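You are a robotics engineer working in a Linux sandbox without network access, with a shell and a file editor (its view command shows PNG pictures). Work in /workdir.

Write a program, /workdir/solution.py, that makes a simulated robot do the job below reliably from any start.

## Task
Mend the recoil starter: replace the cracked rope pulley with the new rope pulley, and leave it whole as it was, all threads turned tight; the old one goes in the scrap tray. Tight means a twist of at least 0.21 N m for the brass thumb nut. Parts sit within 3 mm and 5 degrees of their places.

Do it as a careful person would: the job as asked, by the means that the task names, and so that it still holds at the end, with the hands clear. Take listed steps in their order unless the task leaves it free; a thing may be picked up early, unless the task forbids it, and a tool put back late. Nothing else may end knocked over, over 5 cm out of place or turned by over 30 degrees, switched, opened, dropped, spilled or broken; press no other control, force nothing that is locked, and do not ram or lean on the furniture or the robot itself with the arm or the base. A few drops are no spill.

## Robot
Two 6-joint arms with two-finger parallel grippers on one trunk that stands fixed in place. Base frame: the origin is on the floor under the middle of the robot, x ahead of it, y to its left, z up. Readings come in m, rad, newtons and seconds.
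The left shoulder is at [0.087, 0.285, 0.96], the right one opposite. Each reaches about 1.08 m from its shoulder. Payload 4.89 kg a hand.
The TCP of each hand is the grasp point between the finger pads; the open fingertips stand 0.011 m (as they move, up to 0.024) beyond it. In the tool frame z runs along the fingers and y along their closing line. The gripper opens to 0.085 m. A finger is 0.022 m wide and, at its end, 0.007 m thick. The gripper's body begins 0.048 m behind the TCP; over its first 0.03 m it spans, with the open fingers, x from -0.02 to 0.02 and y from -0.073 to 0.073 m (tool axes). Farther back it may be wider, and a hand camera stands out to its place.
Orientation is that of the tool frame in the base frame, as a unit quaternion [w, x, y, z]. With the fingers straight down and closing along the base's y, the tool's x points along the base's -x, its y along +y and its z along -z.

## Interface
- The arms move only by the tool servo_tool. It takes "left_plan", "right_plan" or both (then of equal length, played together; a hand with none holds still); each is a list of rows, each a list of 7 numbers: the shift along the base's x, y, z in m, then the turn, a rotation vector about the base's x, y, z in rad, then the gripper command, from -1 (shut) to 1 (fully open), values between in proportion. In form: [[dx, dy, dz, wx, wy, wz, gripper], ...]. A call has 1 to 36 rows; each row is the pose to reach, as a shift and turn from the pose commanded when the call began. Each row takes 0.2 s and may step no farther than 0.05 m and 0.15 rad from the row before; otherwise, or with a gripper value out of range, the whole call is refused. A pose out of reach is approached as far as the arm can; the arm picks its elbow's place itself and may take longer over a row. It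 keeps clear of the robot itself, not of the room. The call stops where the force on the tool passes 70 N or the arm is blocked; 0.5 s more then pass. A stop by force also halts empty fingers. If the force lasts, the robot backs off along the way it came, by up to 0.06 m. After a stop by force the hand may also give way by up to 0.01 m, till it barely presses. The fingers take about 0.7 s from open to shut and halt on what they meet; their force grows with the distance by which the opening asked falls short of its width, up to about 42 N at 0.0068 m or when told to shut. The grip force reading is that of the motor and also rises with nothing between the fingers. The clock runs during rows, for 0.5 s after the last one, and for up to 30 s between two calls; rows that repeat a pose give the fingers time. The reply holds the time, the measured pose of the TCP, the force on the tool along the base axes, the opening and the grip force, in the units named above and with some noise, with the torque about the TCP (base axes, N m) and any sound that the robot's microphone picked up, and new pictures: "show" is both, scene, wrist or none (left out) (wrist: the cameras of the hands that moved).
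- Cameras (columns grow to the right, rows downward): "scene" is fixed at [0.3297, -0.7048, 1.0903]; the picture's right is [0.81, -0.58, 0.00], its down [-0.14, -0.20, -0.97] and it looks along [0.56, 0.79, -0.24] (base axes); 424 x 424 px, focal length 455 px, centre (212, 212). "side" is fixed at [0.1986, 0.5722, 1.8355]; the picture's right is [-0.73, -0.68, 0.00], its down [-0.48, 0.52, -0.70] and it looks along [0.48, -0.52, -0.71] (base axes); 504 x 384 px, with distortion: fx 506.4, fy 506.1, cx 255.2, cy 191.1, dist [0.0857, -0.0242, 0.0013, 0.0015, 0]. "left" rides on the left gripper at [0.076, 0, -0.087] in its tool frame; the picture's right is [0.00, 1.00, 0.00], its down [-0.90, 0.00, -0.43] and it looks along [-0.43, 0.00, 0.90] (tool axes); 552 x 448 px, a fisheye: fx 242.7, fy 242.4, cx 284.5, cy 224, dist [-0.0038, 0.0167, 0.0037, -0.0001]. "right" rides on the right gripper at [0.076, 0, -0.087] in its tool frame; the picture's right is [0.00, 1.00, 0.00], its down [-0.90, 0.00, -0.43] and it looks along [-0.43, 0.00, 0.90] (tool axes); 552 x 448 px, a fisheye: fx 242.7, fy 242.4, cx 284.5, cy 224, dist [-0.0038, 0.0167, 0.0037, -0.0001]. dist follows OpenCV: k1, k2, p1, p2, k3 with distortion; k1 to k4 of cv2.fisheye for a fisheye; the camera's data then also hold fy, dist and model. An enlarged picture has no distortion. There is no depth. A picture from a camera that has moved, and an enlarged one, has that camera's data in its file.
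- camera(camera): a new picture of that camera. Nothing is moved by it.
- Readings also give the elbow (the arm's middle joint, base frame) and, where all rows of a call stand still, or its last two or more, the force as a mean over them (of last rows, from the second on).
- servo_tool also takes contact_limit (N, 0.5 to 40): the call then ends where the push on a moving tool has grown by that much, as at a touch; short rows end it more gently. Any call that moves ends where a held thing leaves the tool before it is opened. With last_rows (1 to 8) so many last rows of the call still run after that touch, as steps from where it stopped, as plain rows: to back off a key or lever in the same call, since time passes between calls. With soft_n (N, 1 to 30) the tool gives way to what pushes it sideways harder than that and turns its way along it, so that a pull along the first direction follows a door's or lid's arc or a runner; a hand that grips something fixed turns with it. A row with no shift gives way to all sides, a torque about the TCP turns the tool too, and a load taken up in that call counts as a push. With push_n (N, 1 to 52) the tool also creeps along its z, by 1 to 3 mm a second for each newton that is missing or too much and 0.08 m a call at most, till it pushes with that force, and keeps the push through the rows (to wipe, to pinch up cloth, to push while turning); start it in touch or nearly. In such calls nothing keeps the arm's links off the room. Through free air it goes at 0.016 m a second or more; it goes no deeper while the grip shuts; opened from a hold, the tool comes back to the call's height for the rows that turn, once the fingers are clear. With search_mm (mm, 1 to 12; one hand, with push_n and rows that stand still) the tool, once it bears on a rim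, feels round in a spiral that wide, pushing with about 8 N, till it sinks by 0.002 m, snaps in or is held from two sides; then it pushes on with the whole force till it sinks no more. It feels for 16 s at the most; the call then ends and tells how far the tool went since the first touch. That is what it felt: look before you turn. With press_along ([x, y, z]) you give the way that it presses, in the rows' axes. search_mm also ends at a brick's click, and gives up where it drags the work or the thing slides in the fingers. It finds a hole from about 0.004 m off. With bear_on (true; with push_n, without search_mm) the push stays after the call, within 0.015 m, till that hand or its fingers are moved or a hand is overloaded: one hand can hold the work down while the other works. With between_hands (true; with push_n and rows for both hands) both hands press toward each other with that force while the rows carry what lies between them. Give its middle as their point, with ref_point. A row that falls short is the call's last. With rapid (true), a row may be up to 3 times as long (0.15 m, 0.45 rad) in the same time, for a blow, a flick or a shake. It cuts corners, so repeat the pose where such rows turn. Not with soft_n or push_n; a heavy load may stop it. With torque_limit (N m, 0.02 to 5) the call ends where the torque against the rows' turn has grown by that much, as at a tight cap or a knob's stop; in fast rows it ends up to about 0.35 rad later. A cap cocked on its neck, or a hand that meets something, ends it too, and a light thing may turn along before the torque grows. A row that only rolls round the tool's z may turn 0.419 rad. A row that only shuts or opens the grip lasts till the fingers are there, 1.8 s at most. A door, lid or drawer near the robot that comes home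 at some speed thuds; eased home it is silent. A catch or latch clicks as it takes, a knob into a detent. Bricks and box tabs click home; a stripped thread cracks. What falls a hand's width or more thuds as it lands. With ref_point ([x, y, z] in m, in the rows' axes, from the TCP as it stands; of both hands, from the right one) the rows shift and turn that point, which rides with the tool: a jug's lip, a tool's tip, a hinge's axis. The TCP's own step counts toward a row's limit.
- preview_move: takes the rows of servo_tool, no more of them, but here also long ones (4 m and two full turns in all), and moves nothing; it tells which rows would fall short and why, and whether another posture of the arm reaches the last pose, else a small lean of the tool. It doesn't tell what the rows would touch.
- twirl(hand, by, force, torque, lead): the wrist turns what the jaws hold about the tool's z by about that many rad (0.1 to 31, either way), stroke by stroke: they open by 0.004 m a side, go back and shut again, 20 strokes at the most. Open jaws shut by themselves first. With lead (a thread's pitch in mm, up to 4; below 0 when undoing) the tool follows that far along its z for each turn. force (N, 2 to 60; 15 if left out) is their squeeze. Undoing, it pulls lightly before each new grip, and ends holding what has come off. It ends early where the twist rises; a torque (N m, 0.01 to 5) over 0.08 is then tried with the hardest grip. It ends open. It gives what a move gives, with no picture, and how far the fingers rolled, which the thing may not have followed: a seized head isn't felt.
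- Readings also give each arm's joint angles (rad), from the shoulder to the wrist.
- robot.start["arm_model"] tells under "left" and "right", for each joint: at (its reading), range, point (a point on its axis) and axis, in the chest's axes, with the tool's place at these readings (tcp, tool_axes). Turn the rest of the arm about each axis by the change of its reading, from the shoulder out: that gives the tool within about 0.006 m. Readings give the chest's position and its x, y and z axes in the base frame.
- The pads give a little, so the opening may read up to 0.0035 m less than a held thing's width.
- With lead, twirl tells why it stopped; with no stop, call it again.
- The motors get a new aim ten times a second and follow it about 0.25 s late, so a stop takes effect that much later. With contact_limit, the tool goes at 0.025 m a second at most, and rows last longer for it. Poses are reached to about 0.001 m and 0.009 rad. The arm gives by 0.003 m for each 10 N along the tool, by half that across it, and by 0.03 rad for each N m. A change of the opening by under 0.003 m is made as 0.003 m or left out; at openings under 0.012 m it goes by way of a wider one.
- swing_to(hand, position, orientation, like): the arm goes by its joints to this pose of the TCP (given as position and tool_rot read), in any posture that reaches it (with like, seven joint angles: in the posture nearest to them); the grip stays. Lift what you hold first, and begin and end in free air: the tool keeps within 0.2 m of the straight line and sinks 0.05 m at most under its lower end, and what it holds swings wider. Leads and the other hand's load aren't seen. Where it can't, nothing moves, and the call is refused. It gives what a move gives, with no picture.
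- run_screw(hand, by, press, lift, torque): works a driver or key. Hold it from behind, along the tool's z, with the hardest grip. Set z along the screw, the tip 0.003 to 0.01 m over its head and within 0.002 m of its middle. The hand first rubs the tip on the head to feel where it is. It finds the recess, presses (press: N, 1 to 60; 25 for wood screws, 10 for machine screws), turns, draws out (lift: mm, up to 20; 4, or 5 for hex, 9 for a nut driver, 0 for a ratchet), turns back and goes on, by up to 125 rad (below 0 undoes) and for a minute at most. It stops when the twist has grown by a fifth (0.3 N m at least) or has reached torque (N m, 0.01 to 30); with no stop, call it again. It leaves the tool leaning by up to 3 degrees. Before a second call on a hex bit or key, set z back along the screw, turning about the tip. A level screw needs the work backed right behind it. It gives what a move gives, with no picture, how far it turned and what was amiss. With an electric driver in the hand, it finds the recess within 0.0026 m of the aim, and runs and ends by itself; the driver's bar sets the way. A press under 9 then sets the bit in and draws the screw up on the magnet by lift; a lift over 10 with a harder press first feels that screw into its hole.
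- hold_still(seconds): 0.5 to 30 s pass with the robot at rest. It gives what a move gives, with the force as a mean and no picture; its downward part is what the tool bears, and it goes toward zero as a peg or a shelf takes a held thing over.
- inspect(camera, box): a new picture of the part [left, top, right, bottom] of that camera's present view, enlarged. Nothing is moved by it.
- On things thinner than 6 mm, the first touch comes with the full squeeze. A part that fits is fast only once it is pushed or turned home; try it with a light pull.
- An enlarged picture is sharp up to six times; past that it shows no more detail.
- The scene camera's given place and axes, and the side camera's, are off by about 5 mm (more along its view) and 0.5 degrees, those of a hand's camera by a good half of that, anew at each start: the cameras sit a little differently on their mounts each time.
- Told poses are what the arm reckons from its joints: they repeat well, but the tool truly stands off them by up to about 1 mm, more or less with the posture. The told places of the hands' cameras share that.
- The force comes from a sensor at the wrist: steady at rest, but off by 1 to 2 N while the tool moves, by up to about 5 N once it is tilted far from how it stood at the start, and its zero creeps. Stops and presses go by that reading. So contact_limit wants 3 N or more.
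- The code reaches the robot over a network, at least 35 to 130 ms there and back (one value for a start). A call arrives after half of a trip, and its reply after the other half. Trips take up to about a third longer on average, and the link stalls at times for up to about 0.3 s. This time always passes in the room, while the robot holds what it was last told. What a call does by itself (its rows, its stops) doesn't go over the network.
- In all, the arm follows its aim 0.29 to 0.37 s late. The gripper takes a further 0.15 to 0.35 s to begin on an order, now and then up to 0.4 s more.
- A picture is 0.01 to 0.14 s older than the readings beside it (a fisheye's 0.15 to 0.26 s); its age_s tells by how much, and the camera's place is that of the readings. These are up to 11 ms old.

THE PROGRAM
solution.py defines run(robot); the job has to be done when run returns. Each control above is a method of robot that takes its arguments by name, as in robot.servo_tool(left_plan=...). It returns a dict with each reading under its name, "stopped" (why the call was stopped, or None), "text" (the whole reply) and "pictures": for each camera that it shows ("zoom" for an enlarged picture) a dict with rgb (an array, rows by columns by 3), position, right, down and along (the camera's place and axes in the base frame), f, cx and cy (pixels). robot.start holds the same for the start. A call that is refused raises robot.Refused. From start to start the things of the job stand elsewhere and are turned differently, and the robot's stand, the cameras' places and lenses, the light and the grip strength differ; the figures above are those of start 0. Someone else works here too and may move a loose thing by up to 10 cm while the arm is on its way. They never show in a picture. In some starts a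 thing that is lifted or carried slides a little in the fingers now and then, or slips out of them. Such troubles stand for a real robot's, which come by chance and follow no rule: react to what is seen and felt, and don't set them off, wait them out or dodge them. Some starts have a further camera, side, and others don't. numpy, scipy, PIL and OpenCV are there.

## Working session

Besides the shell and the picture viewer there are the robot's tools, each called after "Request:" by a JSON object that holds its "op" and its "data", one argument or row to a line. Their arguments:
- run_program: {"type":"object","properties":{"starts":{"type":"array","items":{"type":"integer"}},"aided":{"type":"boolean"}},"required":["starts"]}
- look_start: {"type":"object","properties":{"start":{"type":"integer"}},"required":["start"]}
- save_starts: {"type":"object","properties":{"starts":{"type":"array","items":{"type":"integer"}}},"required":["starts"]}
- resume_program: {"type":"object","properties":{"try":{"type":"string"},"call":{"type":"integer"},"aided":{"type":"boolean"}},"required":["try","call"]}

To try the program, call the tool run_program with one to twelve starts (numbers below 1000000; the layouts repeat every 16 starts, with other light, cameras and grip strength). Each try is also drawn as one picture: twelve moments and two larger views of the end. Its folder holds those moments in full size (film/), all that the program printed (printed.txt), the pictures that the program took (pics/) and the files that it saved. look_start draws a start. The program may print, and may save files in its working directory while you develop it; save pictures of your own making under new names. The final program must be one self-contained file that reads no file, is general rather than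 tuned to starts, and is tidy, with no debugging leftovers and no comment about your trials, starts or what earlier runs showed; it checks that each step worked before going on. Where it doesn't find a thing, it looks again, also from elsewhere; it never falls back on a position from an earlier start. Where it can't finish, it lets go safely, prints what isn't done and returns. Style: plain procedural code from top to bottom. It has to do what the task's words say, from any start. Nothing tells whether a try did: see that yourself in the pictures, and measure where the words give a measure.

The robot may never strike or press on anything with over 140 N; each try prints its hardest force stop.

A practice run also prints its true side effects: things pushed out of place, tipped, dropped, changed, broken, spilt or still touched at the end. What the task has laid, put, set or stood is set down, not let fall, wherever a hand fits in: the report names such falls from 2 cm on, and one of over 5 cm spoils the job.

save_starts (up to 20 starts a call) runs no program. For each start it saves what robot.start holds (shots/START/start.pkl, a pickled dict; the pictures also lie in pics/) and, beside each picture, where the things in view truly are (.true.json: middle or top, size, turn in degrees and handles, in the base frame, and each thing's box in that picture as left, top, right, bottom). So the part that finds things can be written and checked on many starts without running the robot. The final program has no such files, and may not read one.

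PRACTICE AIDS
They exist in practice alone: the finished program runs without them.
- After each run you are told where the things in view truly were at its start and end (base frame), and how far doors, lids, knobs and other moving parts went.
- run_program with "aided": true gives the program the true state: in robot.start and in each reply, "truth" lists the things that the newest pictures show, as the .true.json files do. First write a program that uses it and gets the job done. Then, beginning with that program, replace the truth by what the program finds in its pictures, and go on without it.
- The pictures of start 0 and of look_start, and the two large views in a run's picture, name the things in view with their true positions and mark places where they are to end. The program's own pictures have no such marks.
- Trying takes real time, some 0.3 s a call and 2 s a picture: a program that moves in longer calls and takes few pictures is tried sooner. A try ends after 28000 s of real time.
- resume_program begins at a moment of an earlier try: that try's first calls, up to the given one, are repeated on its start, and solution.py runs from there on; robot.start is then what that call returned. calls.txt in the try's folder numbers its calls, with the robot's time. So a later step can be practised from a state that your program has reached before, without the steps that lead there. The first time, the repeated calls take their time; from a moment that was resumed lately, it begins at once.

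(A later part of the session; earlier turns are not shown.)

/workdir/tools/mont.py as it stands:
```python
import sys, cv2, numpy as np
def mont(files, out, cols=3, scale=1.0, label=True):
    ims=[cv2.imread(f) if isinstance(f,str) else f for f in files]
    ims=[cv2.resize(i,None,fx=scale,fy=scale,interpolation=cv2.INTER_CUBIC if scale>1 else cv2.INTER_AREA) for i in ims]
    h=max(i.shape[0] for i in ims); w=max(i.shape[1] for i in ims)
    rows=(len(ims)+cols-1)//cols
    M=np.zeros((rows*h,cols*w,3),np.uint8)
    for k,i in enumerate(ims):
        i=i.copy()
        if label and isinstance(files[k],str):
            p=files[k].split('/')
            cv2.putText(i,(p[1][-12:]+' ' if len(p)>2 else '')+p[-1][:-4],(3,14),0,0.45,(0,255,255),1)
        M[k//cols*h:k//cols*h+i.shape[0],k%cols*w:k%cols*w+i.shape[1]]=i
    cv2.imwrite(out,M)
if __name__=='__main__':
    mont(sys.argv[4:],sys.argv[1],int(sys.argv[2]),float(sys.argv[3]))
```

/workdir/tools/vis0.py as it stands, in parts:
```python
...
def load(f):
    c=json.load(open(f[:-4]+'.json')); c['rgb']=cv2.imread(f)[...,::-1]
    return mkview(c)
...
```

```bash
cd /workdir && cat dev/wrap.py && cat tools/t.py
```

```text
# ======================= development logging (not part of the final file)
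import pickle as _pk, time as _time, traceback as _tb, os as _os
_LOG = open("log.txt", "w"); _S = dict(t=0, n=0, truth=None, depth=0, views=0); _VIEWS = []
def _p(*a):
    _LOG.write("%3d %6.1f %s" % (_S["n"], _S["t"], " " * _S["depth"]) + " ".join(map(str, a)) + "\n"); _LOG.flush()
def _show(T):
    return "None" if T is None else "(%.1f %.1f %.1f y%.1f t%.1f)" % (*(T[:3, 3] * 1000), yaw_of(T) / DEG, min(tilt_of(T), np.pi - tilt_of(T)) / DEG)
def _name(shape):
    return [k for k, v in globals().items() if v is shape][0]
_TN = dict(NUT="brass thumb nut", PLATE="friction plate", PAWL="pawl", OLD_PULLEY="cracked rope pulley", NEW_PULLEY="new rope pulley", TRAY="scrap tray", HOUSING="starter housing", STARTER="starter housing")
class _Spy:
    def __init__(self, robot): self._r = robot
    def __getattr__(self, k):
        f = getattr(self._r, k)
        if k in ("start", "Refused"): return f
        def g(**kw):
            reply = f(**kw); _S["n"] += 1; _S["t"] = reply.get("time_s", _S["t"]); _S["reply"] = reply
            if reply.get("truth"): _S["truth"] = reply["truth"]
            return reply
        return g
_servo = servo
def servo(hand, rows, **limits):
    try: return _servo(hand, rows, **limits)
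    finally:
        r = _S["reply"]
        _p(".", hand.name[0], _show(hand.pose), "w%.1f" % (hand.width * 1000), "F", r[hand.name + "_force"], "Tz", hand.twist, "j%.2f" % hand.wrist, limits or "", (r["stopped"] or "")[:110],
           [l for l in r["text"].split("\n") if "sound" in l or "heard" in l] or "")
_mv = make_view
def make_view(hand, picture):
    v = _mv(hand, picture); v.n = _S["n"]; v.truth = _S["truth"]; return v
_locate = locate
def locate(view, shape, guess, spread):
    pose = _locate(view, shape, guess, spread); name = _name(shape)
    tr = [t for t in view.truth or [] if t["name"] == _TN.get(name)]
    ref = guess if pose is None else pose
    tr = min(tr, key=lambda t: norm(np.array(t["centre"][:2]) - ref[:2, 3])) if tr else None
    _p("locate", name, "guess", _show(guess), "->", _show(pose), "s%.2f" % (score(view, shape, pose) if pose is not None else 0),
       "true (%.0f %.0f %.0f y%.0f t%.0f)" % (tr["centre"][0] * 1000, tr["centre"][1] * 1000, tr["foot_top_z"][0] * 1000, tr["yaw"], tr["tilt"]) if tr else "")
    _VIEWS.append(dict(n=view.n, png=cv2.imencode(".png", view.lens["rgb"])[1], lens={k: v for k, v in view.lens.items() if k != "rgb"}, camera=view.camera, tool=view.tool, width=view.width,
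                       held=view.held and (_name(view.held[0]), view.held[1]), shape=name, guess=guess, spread=spread, pose=pose, truth=tr))
    return pose
def _trace(name):
    f = globals()[name]
    def g(*a, **k):
        _p(">", name, *[getattr(x, "name", x if isinstance(x, str) else "") for x in a]); _S["depth"] += 1
        try: return f(*a, **k)
        except Trouble as e: _p("! TROUBLE", name, e); raise
        finally: _S["depth"] -= 1
    globals()[name] = g
for _n in "persist search calibrate map_bench reach_for close_on park release hand_over slide_on tighten start_thread free_hands lower_onto".split(): _trace(_n)
_run = run
def run(robot):
    try: _run(_Spy(robot))
    except Exception: _p(_tb.format_exc()); raise
    finally: _pk.dump(_VIEWS, open("views.pkl", "wb"))
import sys,pickle,json,time; sys.path[:0]=['dev','tools']
from p1 import *
from mont import mont
np.set_printoptions(suppress=True,precision=1,linewidth=170)
def qpose(p,q): return frame(p,Rotation.from_quat([*q[1:],q[0]]).as_rotvec())
def mkhand(l,corr=np.eye(4),width=0.085): return SimpleNamespace(pose=qpose(l['pos'],l['quat']),width=width,held=None,correction=corr)
def show(T): return None if T is None else (T[:3,3]*1000).round(1).tolist()+['y%.1f t%.1f'%(yaw_of(T)/DEG,tilt_of(T)/DEG)]
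def draw(v,shape,T,scale=1.0,im=None,col=(0,255,0)):
    if im is None: im=cv2.resize(np.ascontiguousarray(v.lens['rgb'][...,::-1]),None,fx=scale,fy=scale,interpolation=cv2.INTER_CUBIC)
    if T is not None:
        E=visible_edges(v,shape,T)
        for u in project(v.lens,v.camera,apply(T,E[:,:3])): cv2.circle(im,(int((u[0]*scale-0.5)*8),int((u[1]*scale-0.5)*8)),7,col,-1,cv2.LINE_AA,3)
    return im
def warm(v,shape,T):
    r,_,b=colours(v,apply(T,shape.face)).T; return float(np.median((r-b)/(r+b+5)))
```

```bash
cd /workdir && sed -n 1,260p runs/015_start0/log.txt | cut -c1-190 | sed -n '1,75p;225,260p'
```

```text
  0    0.0 > persist  find the parts 
  0    0.0  > search left starter 
  1    2.6   . l (769.6 200.2 1000.3 y0.1 t11.4) w85.1 F [-0.3, 0.4, 0.3] Tz 0.0 j0.13   
  2    2.6   locate STARTER guess (850.0 200.0 750.0 y-0.0 t0.0) -> (853.8 139.9 746.3 y-0.3 t0.0) s0.83 true (855 140 746 y-90 t0)
  2    2.6  > calibrate left starter   
  3    6.7   . l (853.3 140.7 886.3 y0.1 t0.4) w85.1 F [0.1, -0.6, 0.3] Tz 0.02 j0.18   
  4    6.7   locate STARTER guess (853.8 139.9 746.3 y-0.3 t0.0) -> (854.0 140.3 746.3 y-0.3 t0.0) s0.89 true (855 140 746 y-90 t0)
  5    8.6   . l (853.7 140.5 886.3 y-80.5 t0.1) w85.1 F [-0.2, 0.0, 0.4] Tz 0.01 j-1.23   
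  6    9.9   . l (853.7 140.5 886.4 y-79.9 t0.7) w85.1 F [-0.2, -0.1, 0.6] Tz 0.0 j-1.21   
  7    9.9   locate STARTER guess (854.0 140.3 746.3 y-0.3 t0.0) -> (855.3 140.4 746.3 y-0.6 t0.0) s0.88 true (855 140 746 y-90 t0)
  8   12.4   . l (853.7 140.6 886.4 y80.5 t1.0) w85.1 F [0.4, 0.3, 1.2] Tz 0.01 j1.59   
  9   13.8   . l (852.8 140.5 886.3 y80.5 t0.6) w85.1 F [0.7, 0.3, 0.5] Tz 0.0 j1.58   
 10   13.8   locate STARTER guess (854.0 140.3 746.3 y-0.3 t0.0) -> (853.8 138.9 746.3 y-0.6 t0.0) s0.88 true (855 140 746 y-90 t0)
 11   15.7   . l (853.1 140.5 886.6 y-0.3 t0.5) w85.1 F [0.6, 0.6, 0.2] Tz 0.0 j0.17   
 12   17.1   . l (853.0 140.6 886.0 y0.1 t0.5) w85.1 F [0.3, 0.2, 0.7] Tz 0.0 j0.18   
 13   17.1   locate STARTER guess (854.0 140.3 746.3 y-0.3 t0.0) -> (854.0 140.2 746.3 y-0.5 t0.0) s0.90 true (855 140 746 y-90 t0)
 14   19.6   . l (853.0 140.5 886.1 y0.1 t0.3) w0.0 F [0.5, 0.3, 0.2] Tz 0.0 j0.18   
 15   20.9   . l (854.6 139.4 883.0 y0.1 t0.4) w0.0 F [0.5, 0.5, 0.9] Tz 0.02 j0.18   
 16   24.9   . l (855.1 139.5 862.3 y0.1 t0.2) w0.0 F [0.3, 0.1, 2.0] Tz 0.01 j0.18 {'contact_limit': 3.0} stopped in row 17 (left hand): the force on the tool changed by as much as was aske
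 17   26.5   . l (854.6 139.5 886.9 y0.1 t0.2) w0.0 F [0.1, 0.2, 0.0] Tz 0.0 j0.18   
 17   26.5  > map_bench 
 18   28.9   . r (744.8 -210.4 995.9 y-0.1 t11.4) w85.1 F [-0.6, 0.4, 0.1] Tz 0.01 j0.12   
 20   30.9   . l (855.1 139.3 967.5 y0.1 t0.2) w0.0 F [0.4, 0.3, 0.6] Tz 0.0 j0.18   
 21   32.8   . l (744.2 139.8 995.6 y0.1 t11.6) w0.0 F [0.5, 0.0, 0.6] Tz 0.0 j0.22   
 22   32.8  > search right scrap tray 
 23   34.9   . r (769.8 -99.7 995.9 y-0.1 t11.4) w85.1 F [-0.1, 0.1, -0.5] Tz 0.02 j0.26   
 24   34.9   locate TRAY guess (850.0 -100.0 746.0 y-0.0 t0.0) -> (803.6 -70.6 746.0 y59.3 t0.0) s0.93 true (806 -70 746 y59 t0)
 24   34.9  > search right new pulley 
 25   37.0   . r (769.7 -150.2 996.4 y-0.1 t11.7) w85.1 F [0.4, 0.5, 0.2] Tz 0.01 j0.20   
 26   37.0   locate NEW_PULLEY guess (850.0 -150.0 746.0 y-0.0 t0.0) -> (929.9 -297.9 743.3 y22.7 t0.0) s0.62 true (928 -298 746 y-67 t0)
 27   39.5  . r (769.8 -150.2 1049.7 y-0.1 t11.7) w85.1 F [0.2, 1.2, -0.2] Tz -0.02 j0.20   
 28   42.8  . r (510.1 -420.2 1049.9 y0.3 t0.2) w85.1 F [0.2, 0.4, -0.9] Tz -0.01 j-0.31   
 28   42.8 > persist  take off the thumb nut 
 28   42.8  > reach_for left thumb nut
 29   44.5   . l (744.5 140.0 995.5 y0.1 t11.5) w44.2 F [0.0, -0.1, 0.1] Tz 0.0 j0.22   
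 30   46.5   . l (854.8 139.6 909.2 y0.0 t0.1) w44.2 F [0.9, 0.7, 0.0] Tz 0.01 j0.18   
 31   46.5   locate NUT guess (854.7 139.5 823.0 y-0.4 t0.0) -> (855.1 139.5 821.3 y3.4 t0.0) s0.72 true (855 140 823 y-90 t0)
 32   48.2   . l (854.9 139.6 893.1 y0.0 t0.1) w44.2 F [0.7, -0.1, 0.1] Tz 0.01 j0.18   
 33   51.4   . l (855.6 139.1 847.5 y0.0 t0.1) w44.2 F [0.9, -0.1, 0.7] Tz 0.01 j0.18 {'contact_limit': 3.0}  
 34   51.4   locate NUT guess (855.1 139.5 821.3 y3.4 t0.0) -> (853.1 139.3 824.8 y2.3 t0.0) s0.59 true (855 140 823 y-90 t0)
 35   52.9   . l (853.4 139.5 851.7 y0.0 t0.1) w44.2 F [0.7, 0.5, -0.1] Tz 0.0 j0.18   
 36   54.2   . l (852.9 138.7 850.5 y0.0 t0.5) w44.2 F [1.2, 0.5, 0.7] Tz 0.0 j0.18   
 37   55.6   . l (853.1 139.5 851.7 y-0.0 t0.4) w44.2 F [0.8, -0.2, 0.2] Tz 0.0 j0.18   
 38   57.9  . l (852.7 139.8 851.5 y-175.4 t0.5) w44.2 F [0.1, 0.1, -0.2] Tz 0.01 j-2.88   
 39   59.2  . l (853.5 139.0 851.5 y-175.3 t0.3) w44.2 F [0.4, 0.4, 0.3] Tz 0.01 j-2.88   
 40   60.6  . l (852.7 139.8 851.5 y-175.3 t0.3) w44.2 F [0.3, 0.1, 0.3] Tz 0.01 j-2.88   
 41   61.9  . l (853.4 139.3 850.5 y-175.8 t0.3) w44.2 F [0.0, 0.3, 0.3] Tz 0.01 j-2.89   
 42   63.3  . l (852.9 138.9 851.4 y-175.3 t0.3) w44.2 F [-0.2, -0.4, 0.0] Tz 0.0 j-2.88   
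 42   63.3  > close_on left thumb nut 
 43   65.7   . l (852.7 139.0 851.2 y-175.3 t0.5) w28.2 F [-0.2, -0.4, 0.4] Tz 0.0 j-2.88   
 44   69.4  . l (854.0 139.0 852.2 y154.7 t0.6) w27.2 F [4.5, -1.2, 0.7] Tz -0.03 j2.88   
 45   70.9  . l (854.0 139.0 852.2 y155.0 t0.5) w27.2 F [0.9, -0.4, 0.7] Tz 0.02 j2.89 {'contact_limit': 4.0} stopped in row 5 (left hand): the force on the tool changed by as much as was as
 46   72.5  . l (854.0 139.0 852.2 y155.0 t0.5) w38.4 F [0.5, -0.5, 0.9] Tz 0.0 j2.88   
 47   76.2  . l (853.7 139.1 852.1 y-175.5 t0.5) w38.4 F [0.6, 0.4, 0.4] Tz -0.01 j-2.88   
 48   77.5  . l (854.9 139.5 852.4 y-175.4 t0.2) w38.4 F [0.6, -0.2, 0.4] Tz 0.0 j-2.88   
 48   77.5  > close_on left thumb nut 
 49   79.7   . l (854.6 139.2 852.8 y-175.4 t0.2) w27.2 F [-1.1, -2.7, 1.2] Tz 0.02 j-2.88   
 50   83.5  . l (854.8 139.0 853.7 y154.6 t0.1) w27.2 F [-1.7, -2.3, -0.6] Tz -0.01 j2.88   
 51   84.8  . l (854.7 139.0 853.7 y154.6 t0.2) w27.2 F [-0.9, -0.4, -0.4] Tz 0.03 j2.88 {'contact_limit': 4.0} stopped in row 4 (left hand): the force on the tool changed by as much as was 
 52   86.4  . l (854.7 139.0 853.7 y154.6 t0.2) w38.4 F [0.0, 0.1, 0.4] Tz 0.0 j2.88   
 53   90.1  . l (854.8 140.2 853.7 y-175.4 t0.3) w38.4 F [0.4, 0.3, 0.1] Tz 0.0 j-2.88   
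 54   91.5  . l (855.1 138.5 853.6 y-175.3 t0.3) w38.4 F [0.8, 0.5, 0.3] Tz 0.0 j-2.88   
 55   92.8  . l (854.6 139.8 852.4 y-175.3 t0.4) w38.4 F [-0.3, 0.3, 1.1] Tz 0.01 j-2.88   
 56   94.1  . l (854.5 140.0 853.3 y-175.3 t0.3) w38.4 F [0.3, 0.8, 0.4] Tz 0.0 j-2.88   
 57   95.5  . l (854.4 139.9 853.4 y-175.8 t0.2) w38.4 F [0.5, 1.0, 1.4] Tz 0.0 j-2.89   
 57   95.5  > close_on left thumb nut 
 58   97.7   . l (853.9 139.0 853.5 y-175.6 t0.4) w27.2 F [0.6, 0.6, 0.9] Tz 0.02 j-2.88   
 59  101.5  . l (854.1 139.4 854.5 y154.3 t0.4) w27.2 F [-2.6, 1.8, -0.1] Tz -0.03 j2.88   
 60  102.8  . l (854.2 139.4 854.5 y154.3 t0.4) w27.2 F [0.0, 0.5, -1.1] Tz 0.0 j2.88 {'contact_limit': 4.0} stopped in row 4 (left hand): the force on the tool changed by as much as was ask
 61  104.4  . l (854.3 139.4 854.7 y154.3 t0.2) w38.4 F [0.1, 0.3, -0.3] Tz 0.0 j2.87   
 62  108.1  . l (854.9 139.0 855.0 y-175.2 t0.3) w38.4 F [0.7, 0.2, 0.7] Tz 0.01 j-2.88   
 63  109.5  . l (853.9 139.7 853.9 y-175.1 t0.3) w38.4 F [0.8, -0.1, 0.6] Tz 0.0 j-2.88   
 64  110.8  . l (854.8 139.0 853.8 y-175.1 t0.3) w38.4 F [0.5, 0.3, 0.5] Tz 0.01 j-2.88   
 65  112.1  . l (855.5 139.9 854.0 y-175.6 t0.3) w38.4 F [0.1, 0.6, 0.2] Tz 0.0 j-2.89   
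 66  113.5  . l (853.9 139.6 853.8 y-175.1 t0.3) w38.4 F [-0.7, 0.7, 0.2] Tz 0.0 j-2.88   
186  329.0   . l (807.1 -78.8 788.7 y-0.1 t0.4) w80.3 F [-0.2, -0.1, 0.6] Tz 0.01 j0.44   
187  330.7   . l (806.8 -78.8 849.0 y-0.1 t0.4) w80.3 F [-0.4, 0.3, 0.7] Tz 0.0 j0.44   
188  330.7   locate OLD_PULLEY guess (807.5 -78.3 750.2 y49.9 t0.0) -> (807.5 -78.1 750.2 y49.8 t0.0) s0.92 true (808 -78 750 y-40 t0)
189  330.7  locate TRAY guess (807.1 -77.9 745.0 y-30.1 t5.4) -> (806.5 -70.8 743.7 y57.7 t2.0) s0.84 true (806 -70 746 y59 t0)
189  330.7 > persist  fit the new pulley 
189  330.7  > hand_over  new pulley right left
189  330.7   > map_bench 
190  334.2    . r (744.7 -210.3 996.1 y0.1 t11.5) w85.1 F [-0.1, 0.3, -0.9] Tz 0.01 j0.11   
192  336.3    . l (806.8 -78.2 928.7 y-0.1 t0.4) w80.3 F [-0.2, 0.0, 0.5] Tz 0.01 j0.44   
193  339.0    . l (744.6 139.7 996.2 y-0.2 t11.5) w80.3 F [-0.9, -0.1, 0.9] Tz 0.01 j0.21   
195  340.8   . l (744.9 139.7 1050.3 y-0.2 t11.4) w80.3 F [-0.6, 0.2, 0.5] Tz 0.01 j0.21   
196  344.1   . l (510.2 419.2 1049.6 y0.2 t0.4) w80.3 F [-0.4, 0.4, 1.1] Tz 0.01 j-0.30   
196  344.1   > reach_for right new pulley 
196  344.1    > calibrate right new pulley   
197  346.9     . r (929.3 -298.2 852.0 y22.6 t0.3) w85.1 F [0.8, 0.2, -0.5] Tz -0.01 j-0.41   
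198  346.9     locate NEW_PULLEY guess (929.9 -297.9 743.3 y22.7 t0.0) -> (929.0 -297.3 744.0 y22.7 t0.0) s0.90 true (928 -298 746 y-67 t0)
199  348.6     . r (929.8 -298.2 852.2 y-57.8 t0.3) w85.1 F [0.5, 0.2, 0.1] Tz -0.04 j0.99   
200  349.9     . r (929.8 -298.3 852.2 y-57.4 t0.3) w85.1 F [0.9, 0.0, -0.2] Tz -0.03 j0.98   
201  349.9     locate NEW_PULLEY guess (929.0 -297.3 744.0 y22.7 t0.0) -> (929.6 -299.3 744.0 y22.7 t0.0) s0.85 true (928 -298 746 y-67 t0)
202  352.1     . r (929.1 -299.0 852.2 y-176.3 t0.8) w85.1 F [0.4, -0.1, -0.7] Tz -0.02 j3.06   
203  353.1     . r (929.0 -299.8 852.3 y-176.2 t0.7) w85.1 F [0.2, 0.2, -0.8] Tz -0.01 j3.06   
204  353.1     locate NEW_PULLEY guess (929.0 -297.3 744.0 y22.7 t0.0) -> (926.5 -299.7 744.0 y22.7 t0.0) s0.82 true (928 -298 746 y-67 t0)
205  354.2     . r (929.8 -300.4 852.2 y-176.2 t0.7) w85.1 F [0.3, 0.3, -0.3] Tz -0.01 j3.06   
206  355.2     . r (929.3 -301.1 852.1 y-176.2 t0.7) w85.1 F [0.3, 0.1, -0.3] Tz 0.0 j3.06   
207  355.2     locate NEW_PULLEY guess (929.0 -297.3 744.0 y22.7 t0.0) -> (926.6 -299.6 744.0 y22.7 t0.0) s0.82 true (928 -298 746 y-67 t0)
208  356.9     . r (929.3 -301.1 852.1 y-176.7 t0.7) w80.3 F [0.2, -0.5, -0.6] Tz 0.0 j3.06   
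209  357.9     . r (929.3 -301.1 852.1 y-176.7 t0.7) w80.3 F [0.1, -0.4, -0.5] Tz 0.0 j3.06   
210  358.8     . r (929.4 -302.9 851.4 y-176.7 t0.7) w80.3 F [1.1, -0.4, 0.1] Tz -0.02 j3.06   
210  358.8     ! TROUBLE calibrate the right hand cannot get there
210  358.8    ! TROUBLE reach_for the right hand cannot get there
210  358.8   ! TROUBLE hand_over the right hand cannot get there
210  358.8  > free_hands 
211  360.4   . r (929.4 -302.8 851.5 y-176.7 t0.7) w85.1 F [0.9, -0.6, 0.2] Tz -0.01 j3.06   
212  361.7   . r (929.5 -302.4 876.5 y-176.7 t0.8) w85.1 F [-0.1, 0.0, -0.1] Tz -0.01 j3.06   
212  361.7  > hand_over  new pulley right left
212  361.7   > map_bench 
```

```bash
cd /workdir && python3 -c "
import pickle,numpy as np
s=pickle.load(open('shots/0/start.pkl','rb'))
for h in ('left','right'):
    m=s['arm_model'][h]
    print(h)
    for k,v in m.items(): print(' ',k,np.round(v,3).tolist())
"; nproc; ls runs tools dev
```

```text
left
  at [-0.199, 0.199, 0.0, 1.707, 1.907, 1.57, -0.2]
  range [[-2.967, 2.967], [-1.658, 1.955], [0.0, 0.0], [0.035, 2.862], [-1.152, 4.765], [-2.967, 2.967], [-3.054, 3.054]]
  point [[0.06, 0.42, 0.0], [0.087, 0.285, 0.0], [0.087, 0.285, 0.0], [0.144, 0.43, 0.417], [0.507, 0.503, 0.288], [0.532, 0.378, 0.288], [0.63, 0.398, 0.188]]
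  axis [[0.0, 0.0, -1.0], [-0.197, 0.98, 0.0], [0.0, 0.0, 0.0], [-0.197, 0.98, 0.0], [0.197, -0.98, 0.0], [0.98, 0.197, 0.0], [-0.001, 0.0, 1.0]]
2
dev:
base.py
e1.py
e2.py
e3.py
e4.py
e5.py
e6.py
p1.py
p2.py
wrap.py

runs:
002_start0
003_start0
004_start0
005_start0
006_start0
007_start0
008_start0
009_start0
010_start0
011_start0
012_start1
012_start10
012_start11
012_start15
012_start2
012_start3
012_start4
012_start5
012_start6
012_start7
012_start8
012_start9
013_start0
014_start0
015_start0
016_start0

tools:
geo.py
mont.py
t.py
vis0.pyTraceback (most recent call last):
  File "<string>", line 7, in <module>
    for k,v in m.items(): print(' ',k,np.round(v,3).tolist())
                                      ~~~~~~~~^^^^^
    return _wrapfunc(a, 'round', decimals=decimals, out=out)
    return _wrapit(obj, method, *args, **kwds)
    result = getattr(arr, method)(*args, **kwds)
numpy._core._exceptions._UFuncOutputCastingError: Cannot cast ufunc 'multiply' output from dtype('float64') to dtype('bool') with casting rule 'same_kind'
```

```bash
cd /workdir && python3 -c "
import pickle,numpy as np
s=pickle.load(open('shots/0/start.pkl','rb'))
for h in ('left','right'):
    m=s['arm_model'][h]
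    print(h)
    for k,v in m.items(): print(' ',k,v)
"; sed -n 76,224p runs/015_start0/log.txt | cut -c1-170 | grep -v "^ *[0-9]* *[0-9.]* *\. l .*j-\?2.8[789]" | head -130
```

```text
left
  at [-0.19862, 0.19879, 0.0, 1.70746, 1.90677, 1.57045, -0.20001]
  range [[-2.96706, 2.96706], [-1.65806, 1.95477], [0.0, 0.0], [0.03491, 2.86234], [-1.15192, 4.76475], [-2.96706, 2.96706], [-3.05433, 3.05433]]
  point [[0.06, 0.42, 0.0], [0.0872, 0.2847, 0.0], [0.0872, 0.2847, 0.0], [0.1437, 0.4297, 0.4166], [0.5066, 0.5027, 0.2876], [0.5316, 0.3782, 0.2876], [0.6297, 0.3979, 0.1876]]
  axis [[0.0, 0.0, -1.0], [-0.1973, 0.9803, 0.0], [0.0, 0.0, 0.0], [-0.1973, 0.9803, 0.0], [0.1973, -0.9803, 0.0], [0.9803, 0.1973, 0.0005], [-0.0006, 0.0002, 1.0]]
  slides [False, False, False, False, False, False, False]
  tcp [0.6298, 0.3979, 0.0456]
  tool_axes [[-1.0, 0.0015, -0.0006], [0.0015, 1.0, -0.0002], [0.0006, -0.0002, -1.0]]
right
  at [0.0761, 0.08954, 0.0, 1.74707, 1.83626, 1.5708, 0.07645]
  range [[-2.96706, 2.96706], [-1.65806, 1.95477], [0.0, 0.0], [0.03491, 2.86234], [-1.15192, 4.76475], [-2.96706, 2.96706], [-3.05433, 3.05433]]
  point [[0.06, -0.42, 0.0], [0.0495, -0.2824, 0.0], [0.0495, -0.2824, 0.0], [0.0974, -0.4101, 0.4233], [0.4745, -0.3814, 0.3203], [0.4648, -0.2547, 0.3203], [0.5645, -0.2471, 0.2203]]
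  axis [[0.0, 0.0, 1.0], [-0.076, 0.9971, 0.0], [0.0, 0.0, 0.0], [-0.076, 0.9971, 0.0], [0.076, -0.9971, 0.0], [-0.9971, -0.076, 0.0003], [-0.0003, 0.0, -1.0]]
  slides [False, False, False, False, False, False, False]
  tcp [0.5645, -0.2471, 0.0782]
  tool_axes [[-1.0, 0.0004, 0.0003], [0.0004, 1.0, 0.0], [-0.0003, 0.0, -1.0]]
 66  113.5  > close_on left thumb nut 
 75  133.7  > close_on left thumb nut 
 80  146.9  > close_on left thumb nut 
 85  159.8  > close_on left thumb nut 
 88  167.8  > park  left
 90  171.3   . l (855.2 139.2 864.2 y0.0 t0.4) w27.2 F [0.1, 0.6, -0.7] Tz 0.0 j0.18   
 91  173.5   . l (854.2 298.0 864.7 y-0.0 t0.3) w27.2 F [0.2, 0.5, -0.6] Tz 0.01 j-0.01   
 91  173.5   > lower_onto left  
 92  173.5    locate NUT guess (854.0 297.8 838.5 y175.4 t0.3) -> (852.2 298.4 838.5 y175.0 t0.3) s0.37 true (854 299 837 y-104 t0)
 93  175.0    . l (856.6 296.7 864.6 y-0.0 t0.3) w27.2 F [0.1, 0.3, -0.2] Tz 0.01 j-0.01   
 94  179.9    . l (857.2 297.1 774.8 y-0.0 t0.3) w27.2 F [0.2, 0.1, 0.0] Tz 0.01 j-0.02 {'contact_limit': 3.0}  
 95  181.7    . l (856.0 297.0 768.0 y-0.0 t0.3) w27.2 F [0.4, 0.6, 1.8] Tz 0.01 j-0.01 {'contact_limit': 3.0} stopped in row 6 (left hand): the force on the tool changed
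 95  181.7   > release left
 96  183.4    . l (856.0 297.0 767.9 y-0.0 t0.3) w44.5 F [0.2, 0.6, 1.5] Tz 0.02 j-0.01   
 97  185.2    . l (856.1 297.1 827.7 y-0.0 t0.3) w44.5 F [0.6, 0.2, 0.8] Tz 0.01 j-0.01   
 98  185.2    locate NUT guess (854.0 297.4 741.8 y175.0 t0.0) -> (855.6 297.7 739.4 y165.9 t0.0) s0.83 true (856 298 740 y-104 t0)
 98  185.2 > persist  take off the friction plate  friction plate 
 98  185.2  > reach_for left friction plate 
 99  186.7   . l (856.1 297.0 827.7 y0.0 t0.5) w41.3 F [0.6, 0.0, 0.6] Tz 0.01 j-0.01   
100  188.4   . l (855.7 296.9 897.7 y0.0 t0.5) w41.3 F [0.2, -0.8, -0.4] Tz 0.0 j-0.01   
101  190.6   . l (855.1 139.1 897.9 y0.0 t0.3) w41.3 F [0.4, 0.4, 0.4] Tz 0.0 j0.18   
102  190.6   locate PLATE guess (854.7 139.5 809.0 y-0.4 t0.0) -> (854.3 139.9 809.0 y-0.5 t0.0) s0.84 true (855 140 809 y-90 t0)
103  192.1   . l (854.3 141.2 882.6 y0.1 t0.4) w41.3 F [0.2, 0.0, 0.6] Tz 0.02 j0.18   
104  193.4   . l (854.4 139.5 882.7 y0.0 t0.3) w41.3 F [0.4, 0.2, 0.1] Tz 0.03 j0.18   
105  194.8   . l (854.4 139.4 882.6 y-0.0 t0.5) w41.3 F [0.8, 0.3, 0.9] Tz 0.01 j0.18   
106  196.1   . l (854.5 139.6 882.7 y0.0 t0.4) w41.3 F [0.4, -0.2, 0.4] Tz 0.01 j0.18   
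107  199.3   . l (853.9 140.6 837.7 y0.0 t0.3) w41.3 F [0.1, 0.3, 0.7] Tz 0.01 j0.18 {'contact_limit': 3.0}  
108  199.3   locate PLATE guess (854.3 139.9 809.0 y-0.5 t0.0) -> (854.4 139.7 809.0 y-0.0 t0.0) s0.69 true (855 140 809 y-90 t0)
109  200.8   . l (854.7 139.8 837.7 y0.0 t0.3) w41.3 F [-0.2, 0.0, 0.6] Tz 0.02 j0.18   
109  200.8  > close_on left friction plate
110  203.4   . l (854.7 139.9 837.9 y0.0 t0.3) w24.0 F [-0.1, 0.0, 0.6] Tz 0.02 j0.18   
110  203.4  > park  left
111  204.9   . l (854.7 139.9 866.9 y0.0 t0.3) w24.0 F [0.3, 0.5, -0.4] Tz -0.01 j0.18   
112  207.1   . l (786.5 297.7 867.0 y0.1 t0.3) w24.0 F [0.5, 0.0, -0.7] Tz 0.0 j-0.02   
112  207.1   > lower_onto left  
113  207.1    locate PLATE guess (786.2 297.5 838.1 y0.1 t0.0) -> (786.7 298.1 838.1 y0.0 t0.0) s0.82 true (787 298 838 y-90 t0)
114  208.6    . l (786.5 297.4 866.9 y0.0 t0.3) w24.0 F [0.4, -0.1, -0.9] Tz 0.01 j-0.02   
115  213.3    . l (786.6 296.8 777.2 y0.1 t0.3) w24.0 F [0.6, 0.6, -0.2] Tz 0.02 j-0.02 {'contact_limit': 3.0}  
116  215.4    . l (787.0 296.9 768.8 y0.1 t0.3) w24.0 F [-0.7, 0.8, 1.1] Tz 0.01 j-0.02 {'contact_limit': 3.0} stopped in row 7 (left hand): the force on the tool changed
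116  215.4   > release left
117  216.9    . l (787.0 296.9 768.9 y0.1 t0.3) w41.9 F [-0.6, 0.7, 0.5] Tz 0.02 j-0.02   
118  218.7    . l (786.7 296.8 828.7 y0.1 t0.3) w41.9 F [0.2, -0.1, 0.7] Tz -0.01 j-0.02   
119  218.7    locate PLATE guess (787.2 297.3 739.9 y0.0 t0.0) -> (787.4 297.1 739.9 y-0.7 t0.0) s0.81 true (787 297 740 y-90 t0)
119  218.7 > persist  take off the first pawl  pawl 
119  218.7  > reach_for left pawl 
120  220.0   . l (786.7 296.8 828.8 y-0.5 t0.4) w45.1 F [0.1, 0.7, 0.5] Tz 0.0 j-0.02   
121  221.7   . l (786.6 296.8 882.8 y-0.5 t0.4) w45.1 F [-0.4, 0.7, 0.3] Tz 0.0 j-0.02   
122  224.5   . l (845.4 153.5 883.0 y-62.3 t0.1) w45.1 F [0.0, 0.1, 0.8] Tz 0.0 j-0.92   
123  224.5   locate PAWL guess (845.6 153.6 797.0 y-152.4 t0.0) -> (845.7 153.1 794.7 y-152.5 t2.1) s0.94 true (845 154 797 y-152 t0)
124  226.2   . l (846.5 152.9 865.6 y-62.3 t0.1) w45.1 F [0.4, -0.1, 0.6] Tz 0.02 j-0.92   
125  227.5   . l (845.5 153.6 865.7 y-62.7 t0.1) w45.1 F [0.2, -0.2, 0.4] Tz 0.01 j-0.93   
126  228.9   . l (845.0 152.6 865.8 y-62.7 t0.1) w45.1 F [0.2, 0.0, 0.2] Tz 0.01 j-0.93   
127  230.2   . l (846.3 153.0 865.6 y-62.3 t0.5) w45.1 F [0.4, 0.5, 0.2] Tz 0.0 j-0.92   
128  233.2   . l (845.7 153.5 821.4 y-62.3 t0.1) w45.1 F [0.5, -0.1, 1.0] Tz 0.02 j-0.92 {'contact_limit': 3.0}  
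129  233.2   locate PAWL guess (845.7 153.1 794.7 y-152.5 t2.1) -> (845.5 153.6 796.3 y-152.0 t2.1) s0.84 true (845 154 797 y-152 t0)
130  234.7   . l (845.7 153.5 821.4 y-62.3 t0.1) w45.1 F [0.3, 0.0, 0.8] Tz 0.02 j-0.92   
131  236.1   . l (845.2 153.6 822.7 y-62.3 t0.1) w45.1 F [-0.1, 0.4, 0.8] Tz 0.01 j-0.92   
132  237.4   . l (845.2 153.6 822.6 y-61.8 t0.1) w45.1 F [-0.2, 0.5, 0.5] Tz 0.01 j-0.91   
133  238.7   . l (845.5 153.3 822.0 y-62.0 t0.4) w45.1 F [-0.2, 1.0, 1.0] Tz 0.01 j-0.92   
133  238.7  > close_on left pawl
134  241.1   . l (845.5 153.2 822.1 y-62.0 t0.4) w32.6 F [-0.3, 0.6, 1.0] Tz 0.0 j-0.92   
134  241.1  > park  left
135  242.7   . l (845.6 153.4 864.0 y-62.0 t0.4) w32.6 F [-0.2, -0.1, 0.4] Tz 0.0 j-0.92   
136  245.4   . l (921.8 314.1 863.9 y-0.0 t2.5) w32.6 F [-0.1, 0.0, 0.7] Tz 0.01 j-0.04   
136  245.4   > lower_onto left  
137  245.4    locate PAWL guess (922.4 314.0 838.1 y-90.0 t0.2) -> (923.0 314.2 838.1 y-89.8 t0.2) s0.76 true (923 314 838 y-90 t2)
138  247.0    . l (921.8 313.9 863.9 y-0.0 t2.5) w32.6 F [-0.1, 0.0, 0.9] Tz 0.01 j-0.04   
139  251.9    . l (922.1 313.0 774.0 y0.1 t2.4) w32.6 F [0.2, 0.0, 0.9] Tz 0.01 j-0.04 {'contact_limit': 3.0}  
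140  253.9    . l (921.7 313.3 765.4 y0.1 t2.5) w32.6 F [0.0, -0.1, 1.4] Tz 0.01 j-0.04 {'contact_limit': 3.0} stopped in row 7 (left hand): the force on the tool changed
140  253.9   > release left
141  255.4    . l (921.7 313.4 765.5 y0.1 t2.5) w44.5 F [0.5, 0.2, 0.8] Tz 0.01 j-0.04   
142  257.2    . l (921.3 313.2 825.4 y0.1 t2.5) w44.5 F [0.7, -0.7, 0.2] Tz 0.01 j-0.04   
143  257.2    locate PAWL guess (922.8 313.4 739.6 y-89.7 t0.0) -> (921.8 314.3 739.6 y-90.6 t0.0) s0.92 true (922 314 740 y-90 t0)
143  257.2 > persist  take off the second pawl  pawl 
143  257.2  > reach_for left pawl 
144  258.5   . l (921.3 313.2 825.3 y0.1 t2.5) w44.5 F [0.8, -0.7, 0.3] Tz 0.01 j-0.04   
145  260.3   . l (921.1 313.5 883.0 y0.1 t2.5) w44.5 F [0.3, 0.0, -0.5] Tz 0.0 j-0.04   
146  262.0   . l (921.0 313.5 882.9 y117.3 t2.3) w44.5 F [0.4, 0.8, 0.1] Tz 0.0 j2.01   
147  264.4   . l (863.8 124.9 883.1 y117.6 t0.5) w44.5 F [0.2, 0.7, 1.0] Tz 0.01 j2.25   
148  264.4   locate PAWL guess (863.9 125.3 797.0 y27.6 t0.0) -> (863.9 126.2 797.0 y27.6 t0.0) s0.93 true (864 126 797 y28 t0)
149  266.1   . l (864.6 125.9 868.4 y117.7 t0.4) w44.5 F [-0.1, 1.3, 0.5] Tz 0.02 j2.25   
150  267.5   . l (863.7 126.2 867.5 y117.7 t0.1) w44.5 F [0.2, 0.7, 0.5] Tz 0.02 j2.25   
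151  270.4   . l (864.1 126.2 823.0 y117.2 t0.1) w44.5 F [0.4, 0.2, 0.8] Tz 0.02 j2.24 {'contact_limit': 3.0}  
152  270.4   locate PAWL guess (863.9 126.2 797.0 y27.6 t0.0) -> (863.8 125.6 797.0 y27.2 t0.0) s0.88 true (864 126 797 y28 t0)
153  271.9   . l (864.1 126.1 823.0 y117.2 t0.1) w44.5 F [0.1, 0.4, 0.7] Tz 0.01 j2.24   
154  273.3   . l (863.4 125.5 822.9 y117.2 t0.4) w44.5 F [0.3, 0.0, 1.1] Tz 0.01 j2.24   
155  274.6   . l (863.4 125.3 823.0 y117.2 t0.1) w44.5 F [0.4, 0.3, 0.9] Tz 0.01 j2.24   
156  275.9   . l (864.0 126.2 823.0 y117.2 t0.1) w44.5 F [-0.1, 0.2, 0.8] Tz 0.01 j2.24   
156  275.9  > close_on left pawl
157  278.5   . l (864.0 126.1 823.1 y117.2 t0.1) w32.6 F [0.5, 0.0, 0.9] Tz 0.01 j2.24   
157  278.5  > park  left
158  280.0   . l (864.0 125.9 863.9 y117.2 t0.1) w32.6 F [-0.3, 0.6, 0.2] Tz 0.0 j2.24   
159  281.9   . l (864.1 125.8 864.0 y0.5 t0.3) w32.6 F [-0.3, 0.6, 0.3] Tz 0.0 j0.20   
160  284.4   . l (842.7 365.5 864.3 y-0.1 t0.2) w32.6 F [0.2, -0.3, -0.6] Tz 0.0 j-0.10   
160  284.4   > lower_onto left  
161  284.4    locate PAWL guess (842.3 365.9 838.2 y-90.1 t0.2) -> (842.3 366.0 837.0 y-89.5 t3.1) s0.83 true (842 366 838 y-89 t0)
162  285.9    . l (842.0 364.0 864.0 y-0.1 t3.0) w32.6 F [0.0, 0.1, 0.3] Tz 0.0 j-0.10   
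163  290.7    . l (841.9 365.7 775.5 y-0.1 t3.0) w32.6 F [-0.2, 0.4, 1.0] Tz 0.02 j-0.11 {'contact_limit': 3.0}  
164  292.8    . l (841.7 364.7 766.4 y-0.1 t3.0) w32.6 F [-0.7, 0.2, 1.6] Tz 0.01 j-0.11 {'contact_limit': 3.0} stopped in row 7 (left hand): the force on the tool change
164  292.8   > release left
165  294.3    . l (841.7 364.7 766.4 y-0.1 t3.0) w44.5 F [-0.4, 0.1, 0.8] Tz 0.02 j-0.11   
166  296.0    . l (841.2 364.7 826.3 y-0.1 t3.0) w44.5 F [-0.6, 0.7, 0.1] Tz 0.0 j-0.11   
167  296.0    locate PAWL guess (842.8 365.2 739.1 y-89.5 t0.0) -> (842.0 365.3 739.1 y-89.7 t0.0) s0.89 true (842 365 740 y-89 t0)
167  296.0 > persist  lay the cracked pulley in the tray 
167  296.0  > reach_for left cracked pulley 
168  297.8   . l (841.2 364.7 826.2 y-0.1 t3.0) w80.3 F [-0.5, 0.9, 0.0] Tz 0.0 j-0.11   
169  299.3   . l (841.1 364.8 865.2 y-0.1 t3.0) w80.3 F [-1.2, 0.1, 0.2] Tz 0.0 j-0.11   
170  301.9   . l (854.5 139.4 863.8 y-0.3 t0.3) w80.3 F [-0.2, 0.6, 0.1] Tz 0.01 j0.17   
171  301.9   locate OLD_PULLEY guess (854.7 139.5 766.0 y-0.4 t0.0) -> (854.8 140.2 766.0 y-0.3 t0.0) s0.81 true (855 140 766 y-90 t0)
172  303.4   . l (855.0 140.6 850.2 y-0.5 t0.4) w80.3 F [-0.4, 0.3, 0.4] Tz 0.01 j0.17   
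173  304.8   . l (854.8 140.0 849.2 y0.1 t0.3) w80.3 F [0.2, 0.8, 0.0] Tz 0.02 j0.18   
174  306.1   . l (854.9 140.1 850.2 y-0.3 t0.2) w80.3 F [-0.2, 0.1, 0.0] Tz 0.01 j0.17   
175  309.2   . l (855.2 140.2 805.1 y-0.3 t0.2) w80.3 F [0.2, 0.1, 0.8] Tz 0.02 j0.17 {'contact_limit': 3.0}  
176  309.2   locate OLD_PULLEY guess (854.8 140.2 766.0 y-0.3 t0.0) -> (854.7 139.9 766.0 y-50.4 t0.0) s0.54 true (855 140 766 y-90 t0)
177  312.0   . l (854.5 139.8 804.3 y-50.4 t0.3) w80.3 F [-0.1, 0.1, -0.2] Tz 0.01 j-0.70   
177  312.0  > close_on left cracked pulley
178  314.6   . l (854.4 139.8 804.5 y-50.4 t0.3) w57.3 F [-0.3, 0.8, -0.6] Tz 0.01 j-0.70   
179  316.4  . l (854.3 140.0 876.5 y-50.4 t0.3) w57.3 F [-0.4, -0.2, -1.4] Tz 0.0 j-0.70   
180  318.9  . l (803.4 -71.0 875.8 y-0.1 t0.6) w57.3 F [0.8, 0.7, -1.1] Tz 0.01 j0.43   
181  318.9  locate TRAY guess (803.6 -70.6 746.0 y59.3 t0.0) -> (807.1 -77.9 745.0 y-30.1 t5.4) s0.76 true (806 -70 746 y59 t0)
181  318.9  > lower_onto left  
182  318.9   locate OLD_PULLEY guess (803.2 -70.8 837.3 y-0.1 t0.5) -> (803.6 -70.6 837.3 y49.9 t0.5) s0.81 true (804 -70 837 y-40 t0)
183  320.6   . l (807.1 -78.6 875.8 y-0.1 t0.3) w57.3 F [0.0, 0.7, -0.8] Tz 0.0 j0.44   
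184  325.0   . l (806.1 -78.4 800.0 y0.5 t0.5) w57.3 F [0.3, 0.7, -1.8] Tz 0.02 j0.45 {'contact_limit': 3.0}  
185  327.2   . l (807.1 -78.8 788.7 y-0.1 t0.4) w57.3 F [-0.6, -0.5, 0.8] Tz 0.0 j0.44 {'contact_limit': 3.0} stopped in row 8 (left hand): the force on the tool changed 
185  327.2  > release left
```

```bash
cd /workdir && cat dev/e6.py | head -60; cat runs/016_start0/printed.txt | cut -c1-160 | head -120
```

```text
def run(robot):
    init(robot); h='left'
    def st(rr,**kw):
        r=note(robot.servo_tool(left_plan=[[*map(float,q),0,0,0,1.0] for q in rr],**kw)); return pos(h)*1000
    c=np.array([0.855,0.14,0.88]); d=c-pos(h); n=12
    st([d*k/n for k in range(1,n+1)]+[d]*3); cmd=c*1000
    f=open('log.txt','w')
    for ax in (1,0):
        for k in range(32):
            s=np.zeros(3); s[ax]=0.00015 if k<16 else -0.00015; cmd=cmd+s*1000; p=st([s,s])
            print(np.round(cmd-c*1000,2),np.round(p-c*1000,1),ST['left_joint angles'],file=f)
    f.close()
```

```bash
cd /workdir && cut -c1-140 runs/016_start0/log.txt; head -30 runs/016_start0/calls.txt | cut -c1-200
```

```text
[0.   0.15 0.  ] [-0.5  0.6  0.1] [0.178, 0.96, 0.0, 0.822, 1.782, 1.571, 0.176]
[0.  0.3 0. ] [-0.5  0.6  0.1] [0.178, 0.96, 0.0, 0.822, 1.782, 1.571, 0.176]
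[0.   0.45 0.  ] [-0.5  0.6  0. ] [0.178, 0.96, 0.0, 0.822, 1.782, 1.571, 0.176]
[0.  0.6 0. ] [-0.5  0.6  0. ] [0.178, 0.96, 0.0, 0.822, 1.782, 1.571, 0.176]
[0.   0.75 0.  ] [-0.5  0.6  0. ] [0.178, 0.96, 0.0, 0.822, 1.782, 1.571, 0.176]
[0.  0.9 0. ] [-0.5  0.6  0.1] [0.178, 0.96, 0.0, 0.822, 1.782, 1.571, 0.176]
[0.   1.05 0.  ] [-0.1  1.   0.2] [0.178, 0.96, 0.0, 0.82, 1.78, 1.571, 0.176]
[0.  1.2 0. ] [-0.1  1.   0.2] [0.178, 0.96, 0.0, 0.82, 1.78, 1.571, 0.176]
[0.   1.35 0.  ] [-0.1  1.   0.2] [0.178, 0.96, 0.0, 0.82, 1.78, 1.571, 0.176]
[0.  1.5 0. ] [-0.1  1.   0.2] [0.178, 0.96, 0.0, 0.82, 1.78, 1.571, 0.176]
[0.   1.65 0.  ] [-0.1  1.   0.2] [0.178, 0.96, 0.0, 0.82, 1.78, 1.571, 0.176]
[0.  1.8 0. ] [-0.6  1.5  0.3] [0.178, 0.956, 0.0, 0.826, 1.784, 1.571, 0.175]
[0.   1.95 0.  ] [-0.7  1.4  0.2] [0.178, 0.956, 0.0, 0.826, 1.784, 1.571, 0.175]
[0.  2.1 0. ] [-0.7  1.4  0.3] [0.178, 0.956, 0.0, 0.826, 1.784, 1.571, 0.175]
[0.   2.25 0.  ] [-0.6  1.4  0.3] [0.178, 0.956, 0.0, 0.826, 1.784, 1.571, 0.175]
[0.  2.4 0. ] [-0.2  2.   0.4] [0.176, 0.958, 0.0, 0.824, 1.782, 1.571, 0.175]
[0.   2.25 0.  ] [-0.2  1.9  0.5] [0.176, 0.958, 0.0, 0.824, 1.782, 1.571, 0.175]
[0.  2.1 0. ] [-0.2  1.9  0.5] [0.176, 0.958, 0.0, 0.824, 1.782, 1.571, 0.175]
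[0.   1.95 0.  ] [-0.2  1.9  0.5] [0.176, 0.958, 0.0, 0.824, 1.782, 1.571, 0.175]
[0.  1.8 0. ] [-0.2  1.9  0.5] [0.176, 0.958, 0.0, 0.824, 1.782, 1.571, 0.175]
[0.   1.65 0.  ] [-0.2  1.9  0.5] [0.176, 0.958, 0.0, 0.824, 1.782, 1.571, 0.175]
[0.  1.5 0. ] [-0.2  1.9  0.5] [0.176, 0.958, 0.0, 0.824, 1.782, 1.571, 0.175]
[0.   1.35 0.  ] [-0.2  1.9  0.5] [0.176, 0.958, 0.0, 0.824, 1.782, 1.571, 0.175]
[0.  1.2 0. ] [-0.8  1.1  0.5] [0.178, 0.956, 0.0, 0.826, 1.784, 1.571, 0.176]
[0.   1.05 0.  ] [-0.8  1.1  0.5] [0.178, 0.956, 0.0, 0.826, 1.784, 1.571, 0.176]
[0.  0.9 0. ] [-0.8  1.1  0.5] [0.178, 0.956, 0.0, 0.826, 1.784, 1.571, 0.176]
[0.   0.75 0.  ] [-0.2  0.6  0.4] [0.178, 0.96, 0.0, 0.82, 1.78, 1.571, 0.176]
[0.  0.6 0. ] [-0.1  0.6  0.4] [0.178, 0.96, 0.0, 0.82, 1.78, 1.571, 0.176]
[0.   0.45 0.  ] [-0.1  0.6  0.4] [0.178, 0.96, 0.0, 0.82, 1.78, 1.571, 0.176]
[0.  0.3 0. ] [-0.1  0.6  0.4] [0.178, 0.96, 0.0, 0.82, 1.78, 1.571, 0.176]
[0.   0.15 0.  ] [-0.1  0.6  0.4] [0.178, 0.96, 0.0, 0.82, 1.78, 1.571, 0.176]
[0. 0. 0.] [-0.1  0.6  0.4] [0.178, 0.96, 0.0, 0.82, 1.78, 1.571, 0.176]
[0.15 0.   0.  ] [-0.1  0.6  0.4] [0.178, 0.96, 0.0, 0.82, 1.78, 1.571, 0.176]
[0.3 0.  0. ] [-0.1  0.6  0.4] [0.178, 0.96, 0.0, 0.82, 1.78, 1.571, 0.176]
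[0.45 0.   0.  ] [-0.1  0.6  0.4] [0.178, 0.96, 0.0, 0.82, 1.78, 1.571, 0.176]
[0.6 0.  0. ] [-0.1  0.6  0.4] [0.178, 0.96, 0.0, 0.82, 1.78, 1.571, 0.176]
[0.75 0.   0.  ] [-0.1  0.6  0.4] [0.178, 0.96, 0.0, 0.82, 1.78, 1.571, 0.176]
[0.9 0.  0. ] [-0.1  0.6  0.4] [0.178, 0.96, 0.0, 0.82, 1.78, 1.571, 0.176]
[1.05 0.   0.  ] [-0.1  0.6  0.4] [0.178, 0.96, 0.0, 0.82, 1.78, 1.571, 0.176]
[1.2 0.  0. ] [-0.1  0.6  0.4] [0.178, 0.96, 0.0, 0.82, 1.78, 1.571, 0.176]
[1.35 0.   0.  ] [0.5 0.  0.7] [0.178, 0.963, 0.0, 0.813, 1.777, 1.571, 0.176]
[1.5 0.  0. ] [0.6 0.1 0.7] [0.178, 0.963, 0.0, 0.813, 1.777, 1.571, 0.176]
[1.65 0.   0.  ] [0.6 0.1 0.7] [0.178, 0.963, 0.0, 0.813, 1.777, 1.571, 0.176]
[1.8 0.  0. ] [0.6 0.1 0.7] [0.178, 0.963, 0.0, 0.813, 1.777, 1.571, 0.176]
[1.95 0.   0.  ] [0.6 0.1 0.7] [0.178, 0.963, 0.0, 0.813, 1.777, 1.571, 0.176]
[2.1 0.  0. ] [0.6 0.1 0.7] [0.178, 0.963, 0.0, 0.813, 1.777, 1.571, 0.176]
[2.25 0.   0.  ] [0.6 0.1 0.7] [0.178, 0.963, 0.0, 0.813, 1.777, 1.571, 0.176]
[2.4 0.  0. ] [0.6 0.1 0.7] [0.178, 0.963, 0.0, 0.813, 1.777, 1.571, 0.176]
[2.25 0.   0.  ] [0.6 0.1 0.7] [0.178, 0.963, 0.0, 0.813, 1.777, 1.571, 0.176]
[2.1 0.  0. ] [0.6 0.1 0.7] [0.178, 0.963, 0.0, 0.813, 1.777, 1.571, 0.176]
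[1.95 0.   0.  ] [0.6 0.1 0.7] [0.178, 0.963, 0.0, 0.813, 1.777, 1.571, 0.176]
[1.8 0.  0. ] [0.6 0.1 0.7] [0.178, 0.963, 0.0, 0.813, 1.777, 1.571, 0.176]
[1.65 0.   0.  ] [0.6 0.1 0.7] [0.178, 0.963, 0.0, 0.813, 1.777, 1.571, 0.176]
[1.5 0.  0. ] [0.6 0.1 0.7] [0.178, 0.963, 0.0, 0.813, 1.777, 1.571, 0.176]
[1.35 0.   0.  ] [0.6 0.1 0.7] [0.178, 0.963, 0.0, 0.813, 1.777, 1.571, 0.176]
[1.2 0.  0. ] [0.6 0.1 0.7] [0.178, 0.963, 0.0, 0.813, 1.777, 1.571, 0.176]
[1.05 0.   0.  ] [0.6 0.1 0.7] [0.178, 0.963, 0.0, 0.813, 1.777, 1.571, 0.176]
[0.9 0.  0. ] [0.6 0.1 0.7] [0.178, 0.963, 0.0, 0.813, 1.777, 1.571, 0.176]
[0.75 0.   0.  ] [0.  0.6 0.6] [0.178, 0.96, 0.0, 0.82, 1.78, 1.571, 0.176]
[0.6 0.  0. ] [0.  0.6 0.5] [0.178, 0.96, 0.0, 0.82, 1.78, 1.571, 0.176]
[0.45 0.   0.  ] [0.  0.6 0.6] [0.178, 0.96, 0.0, 0.82, 1.78, 1.571, 0.176]
[0.3 0.  0. ] [0.  0.6 0.6] [0.178, 0.96, 0.0, 0.82, 1.78, 1.571, 0.176]
[0.15 0.   0.  ] [0.  0.6 0.5] [0.178, 0.96, 0.0, 0.82, 1.78, 1.571, 0.176]
[0. 0. 0.] [0.  0.6 0.6] [0.178, 0.96, 0.0, 0.82, 1.78, 1.571, 0.176]
1 3.7 s servo_tool
2 4.9 s servo_tool
3 6.0 s servo_tool
4 7.3 s servo_tool
5 8.4 s servo_tool
6 9.6 s servo_tool
7 10.7 s servo_tool
8 11.8 s servo_tool
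9 13.0 s servo_tool
10 14.1 s servo_tool
11 15.3 s servo_tool
12 16.4 s servo_tool
13 17.6 s servo_tool
14 18.7 s servo_tool
15 19.8 s servo_tool
16 21.0 s servo_tool
17 22.1 s servo_tool
18 23.3 s servo_tool
19 24.4 s servo_tool
20 25.6 s servo_tool
21 26.7 s servo_tool
22 27.8 s servo_tool
23 29.0 s servo_tool
24 30.1 s servo_tool
25 31.2 s servo_tool
26 32.4 s servo_tool
27 33.5 s servo_tool
28 34.7 s servo_tool
29 35.8 s servo_tool
30 37.0 s servo_tool
```

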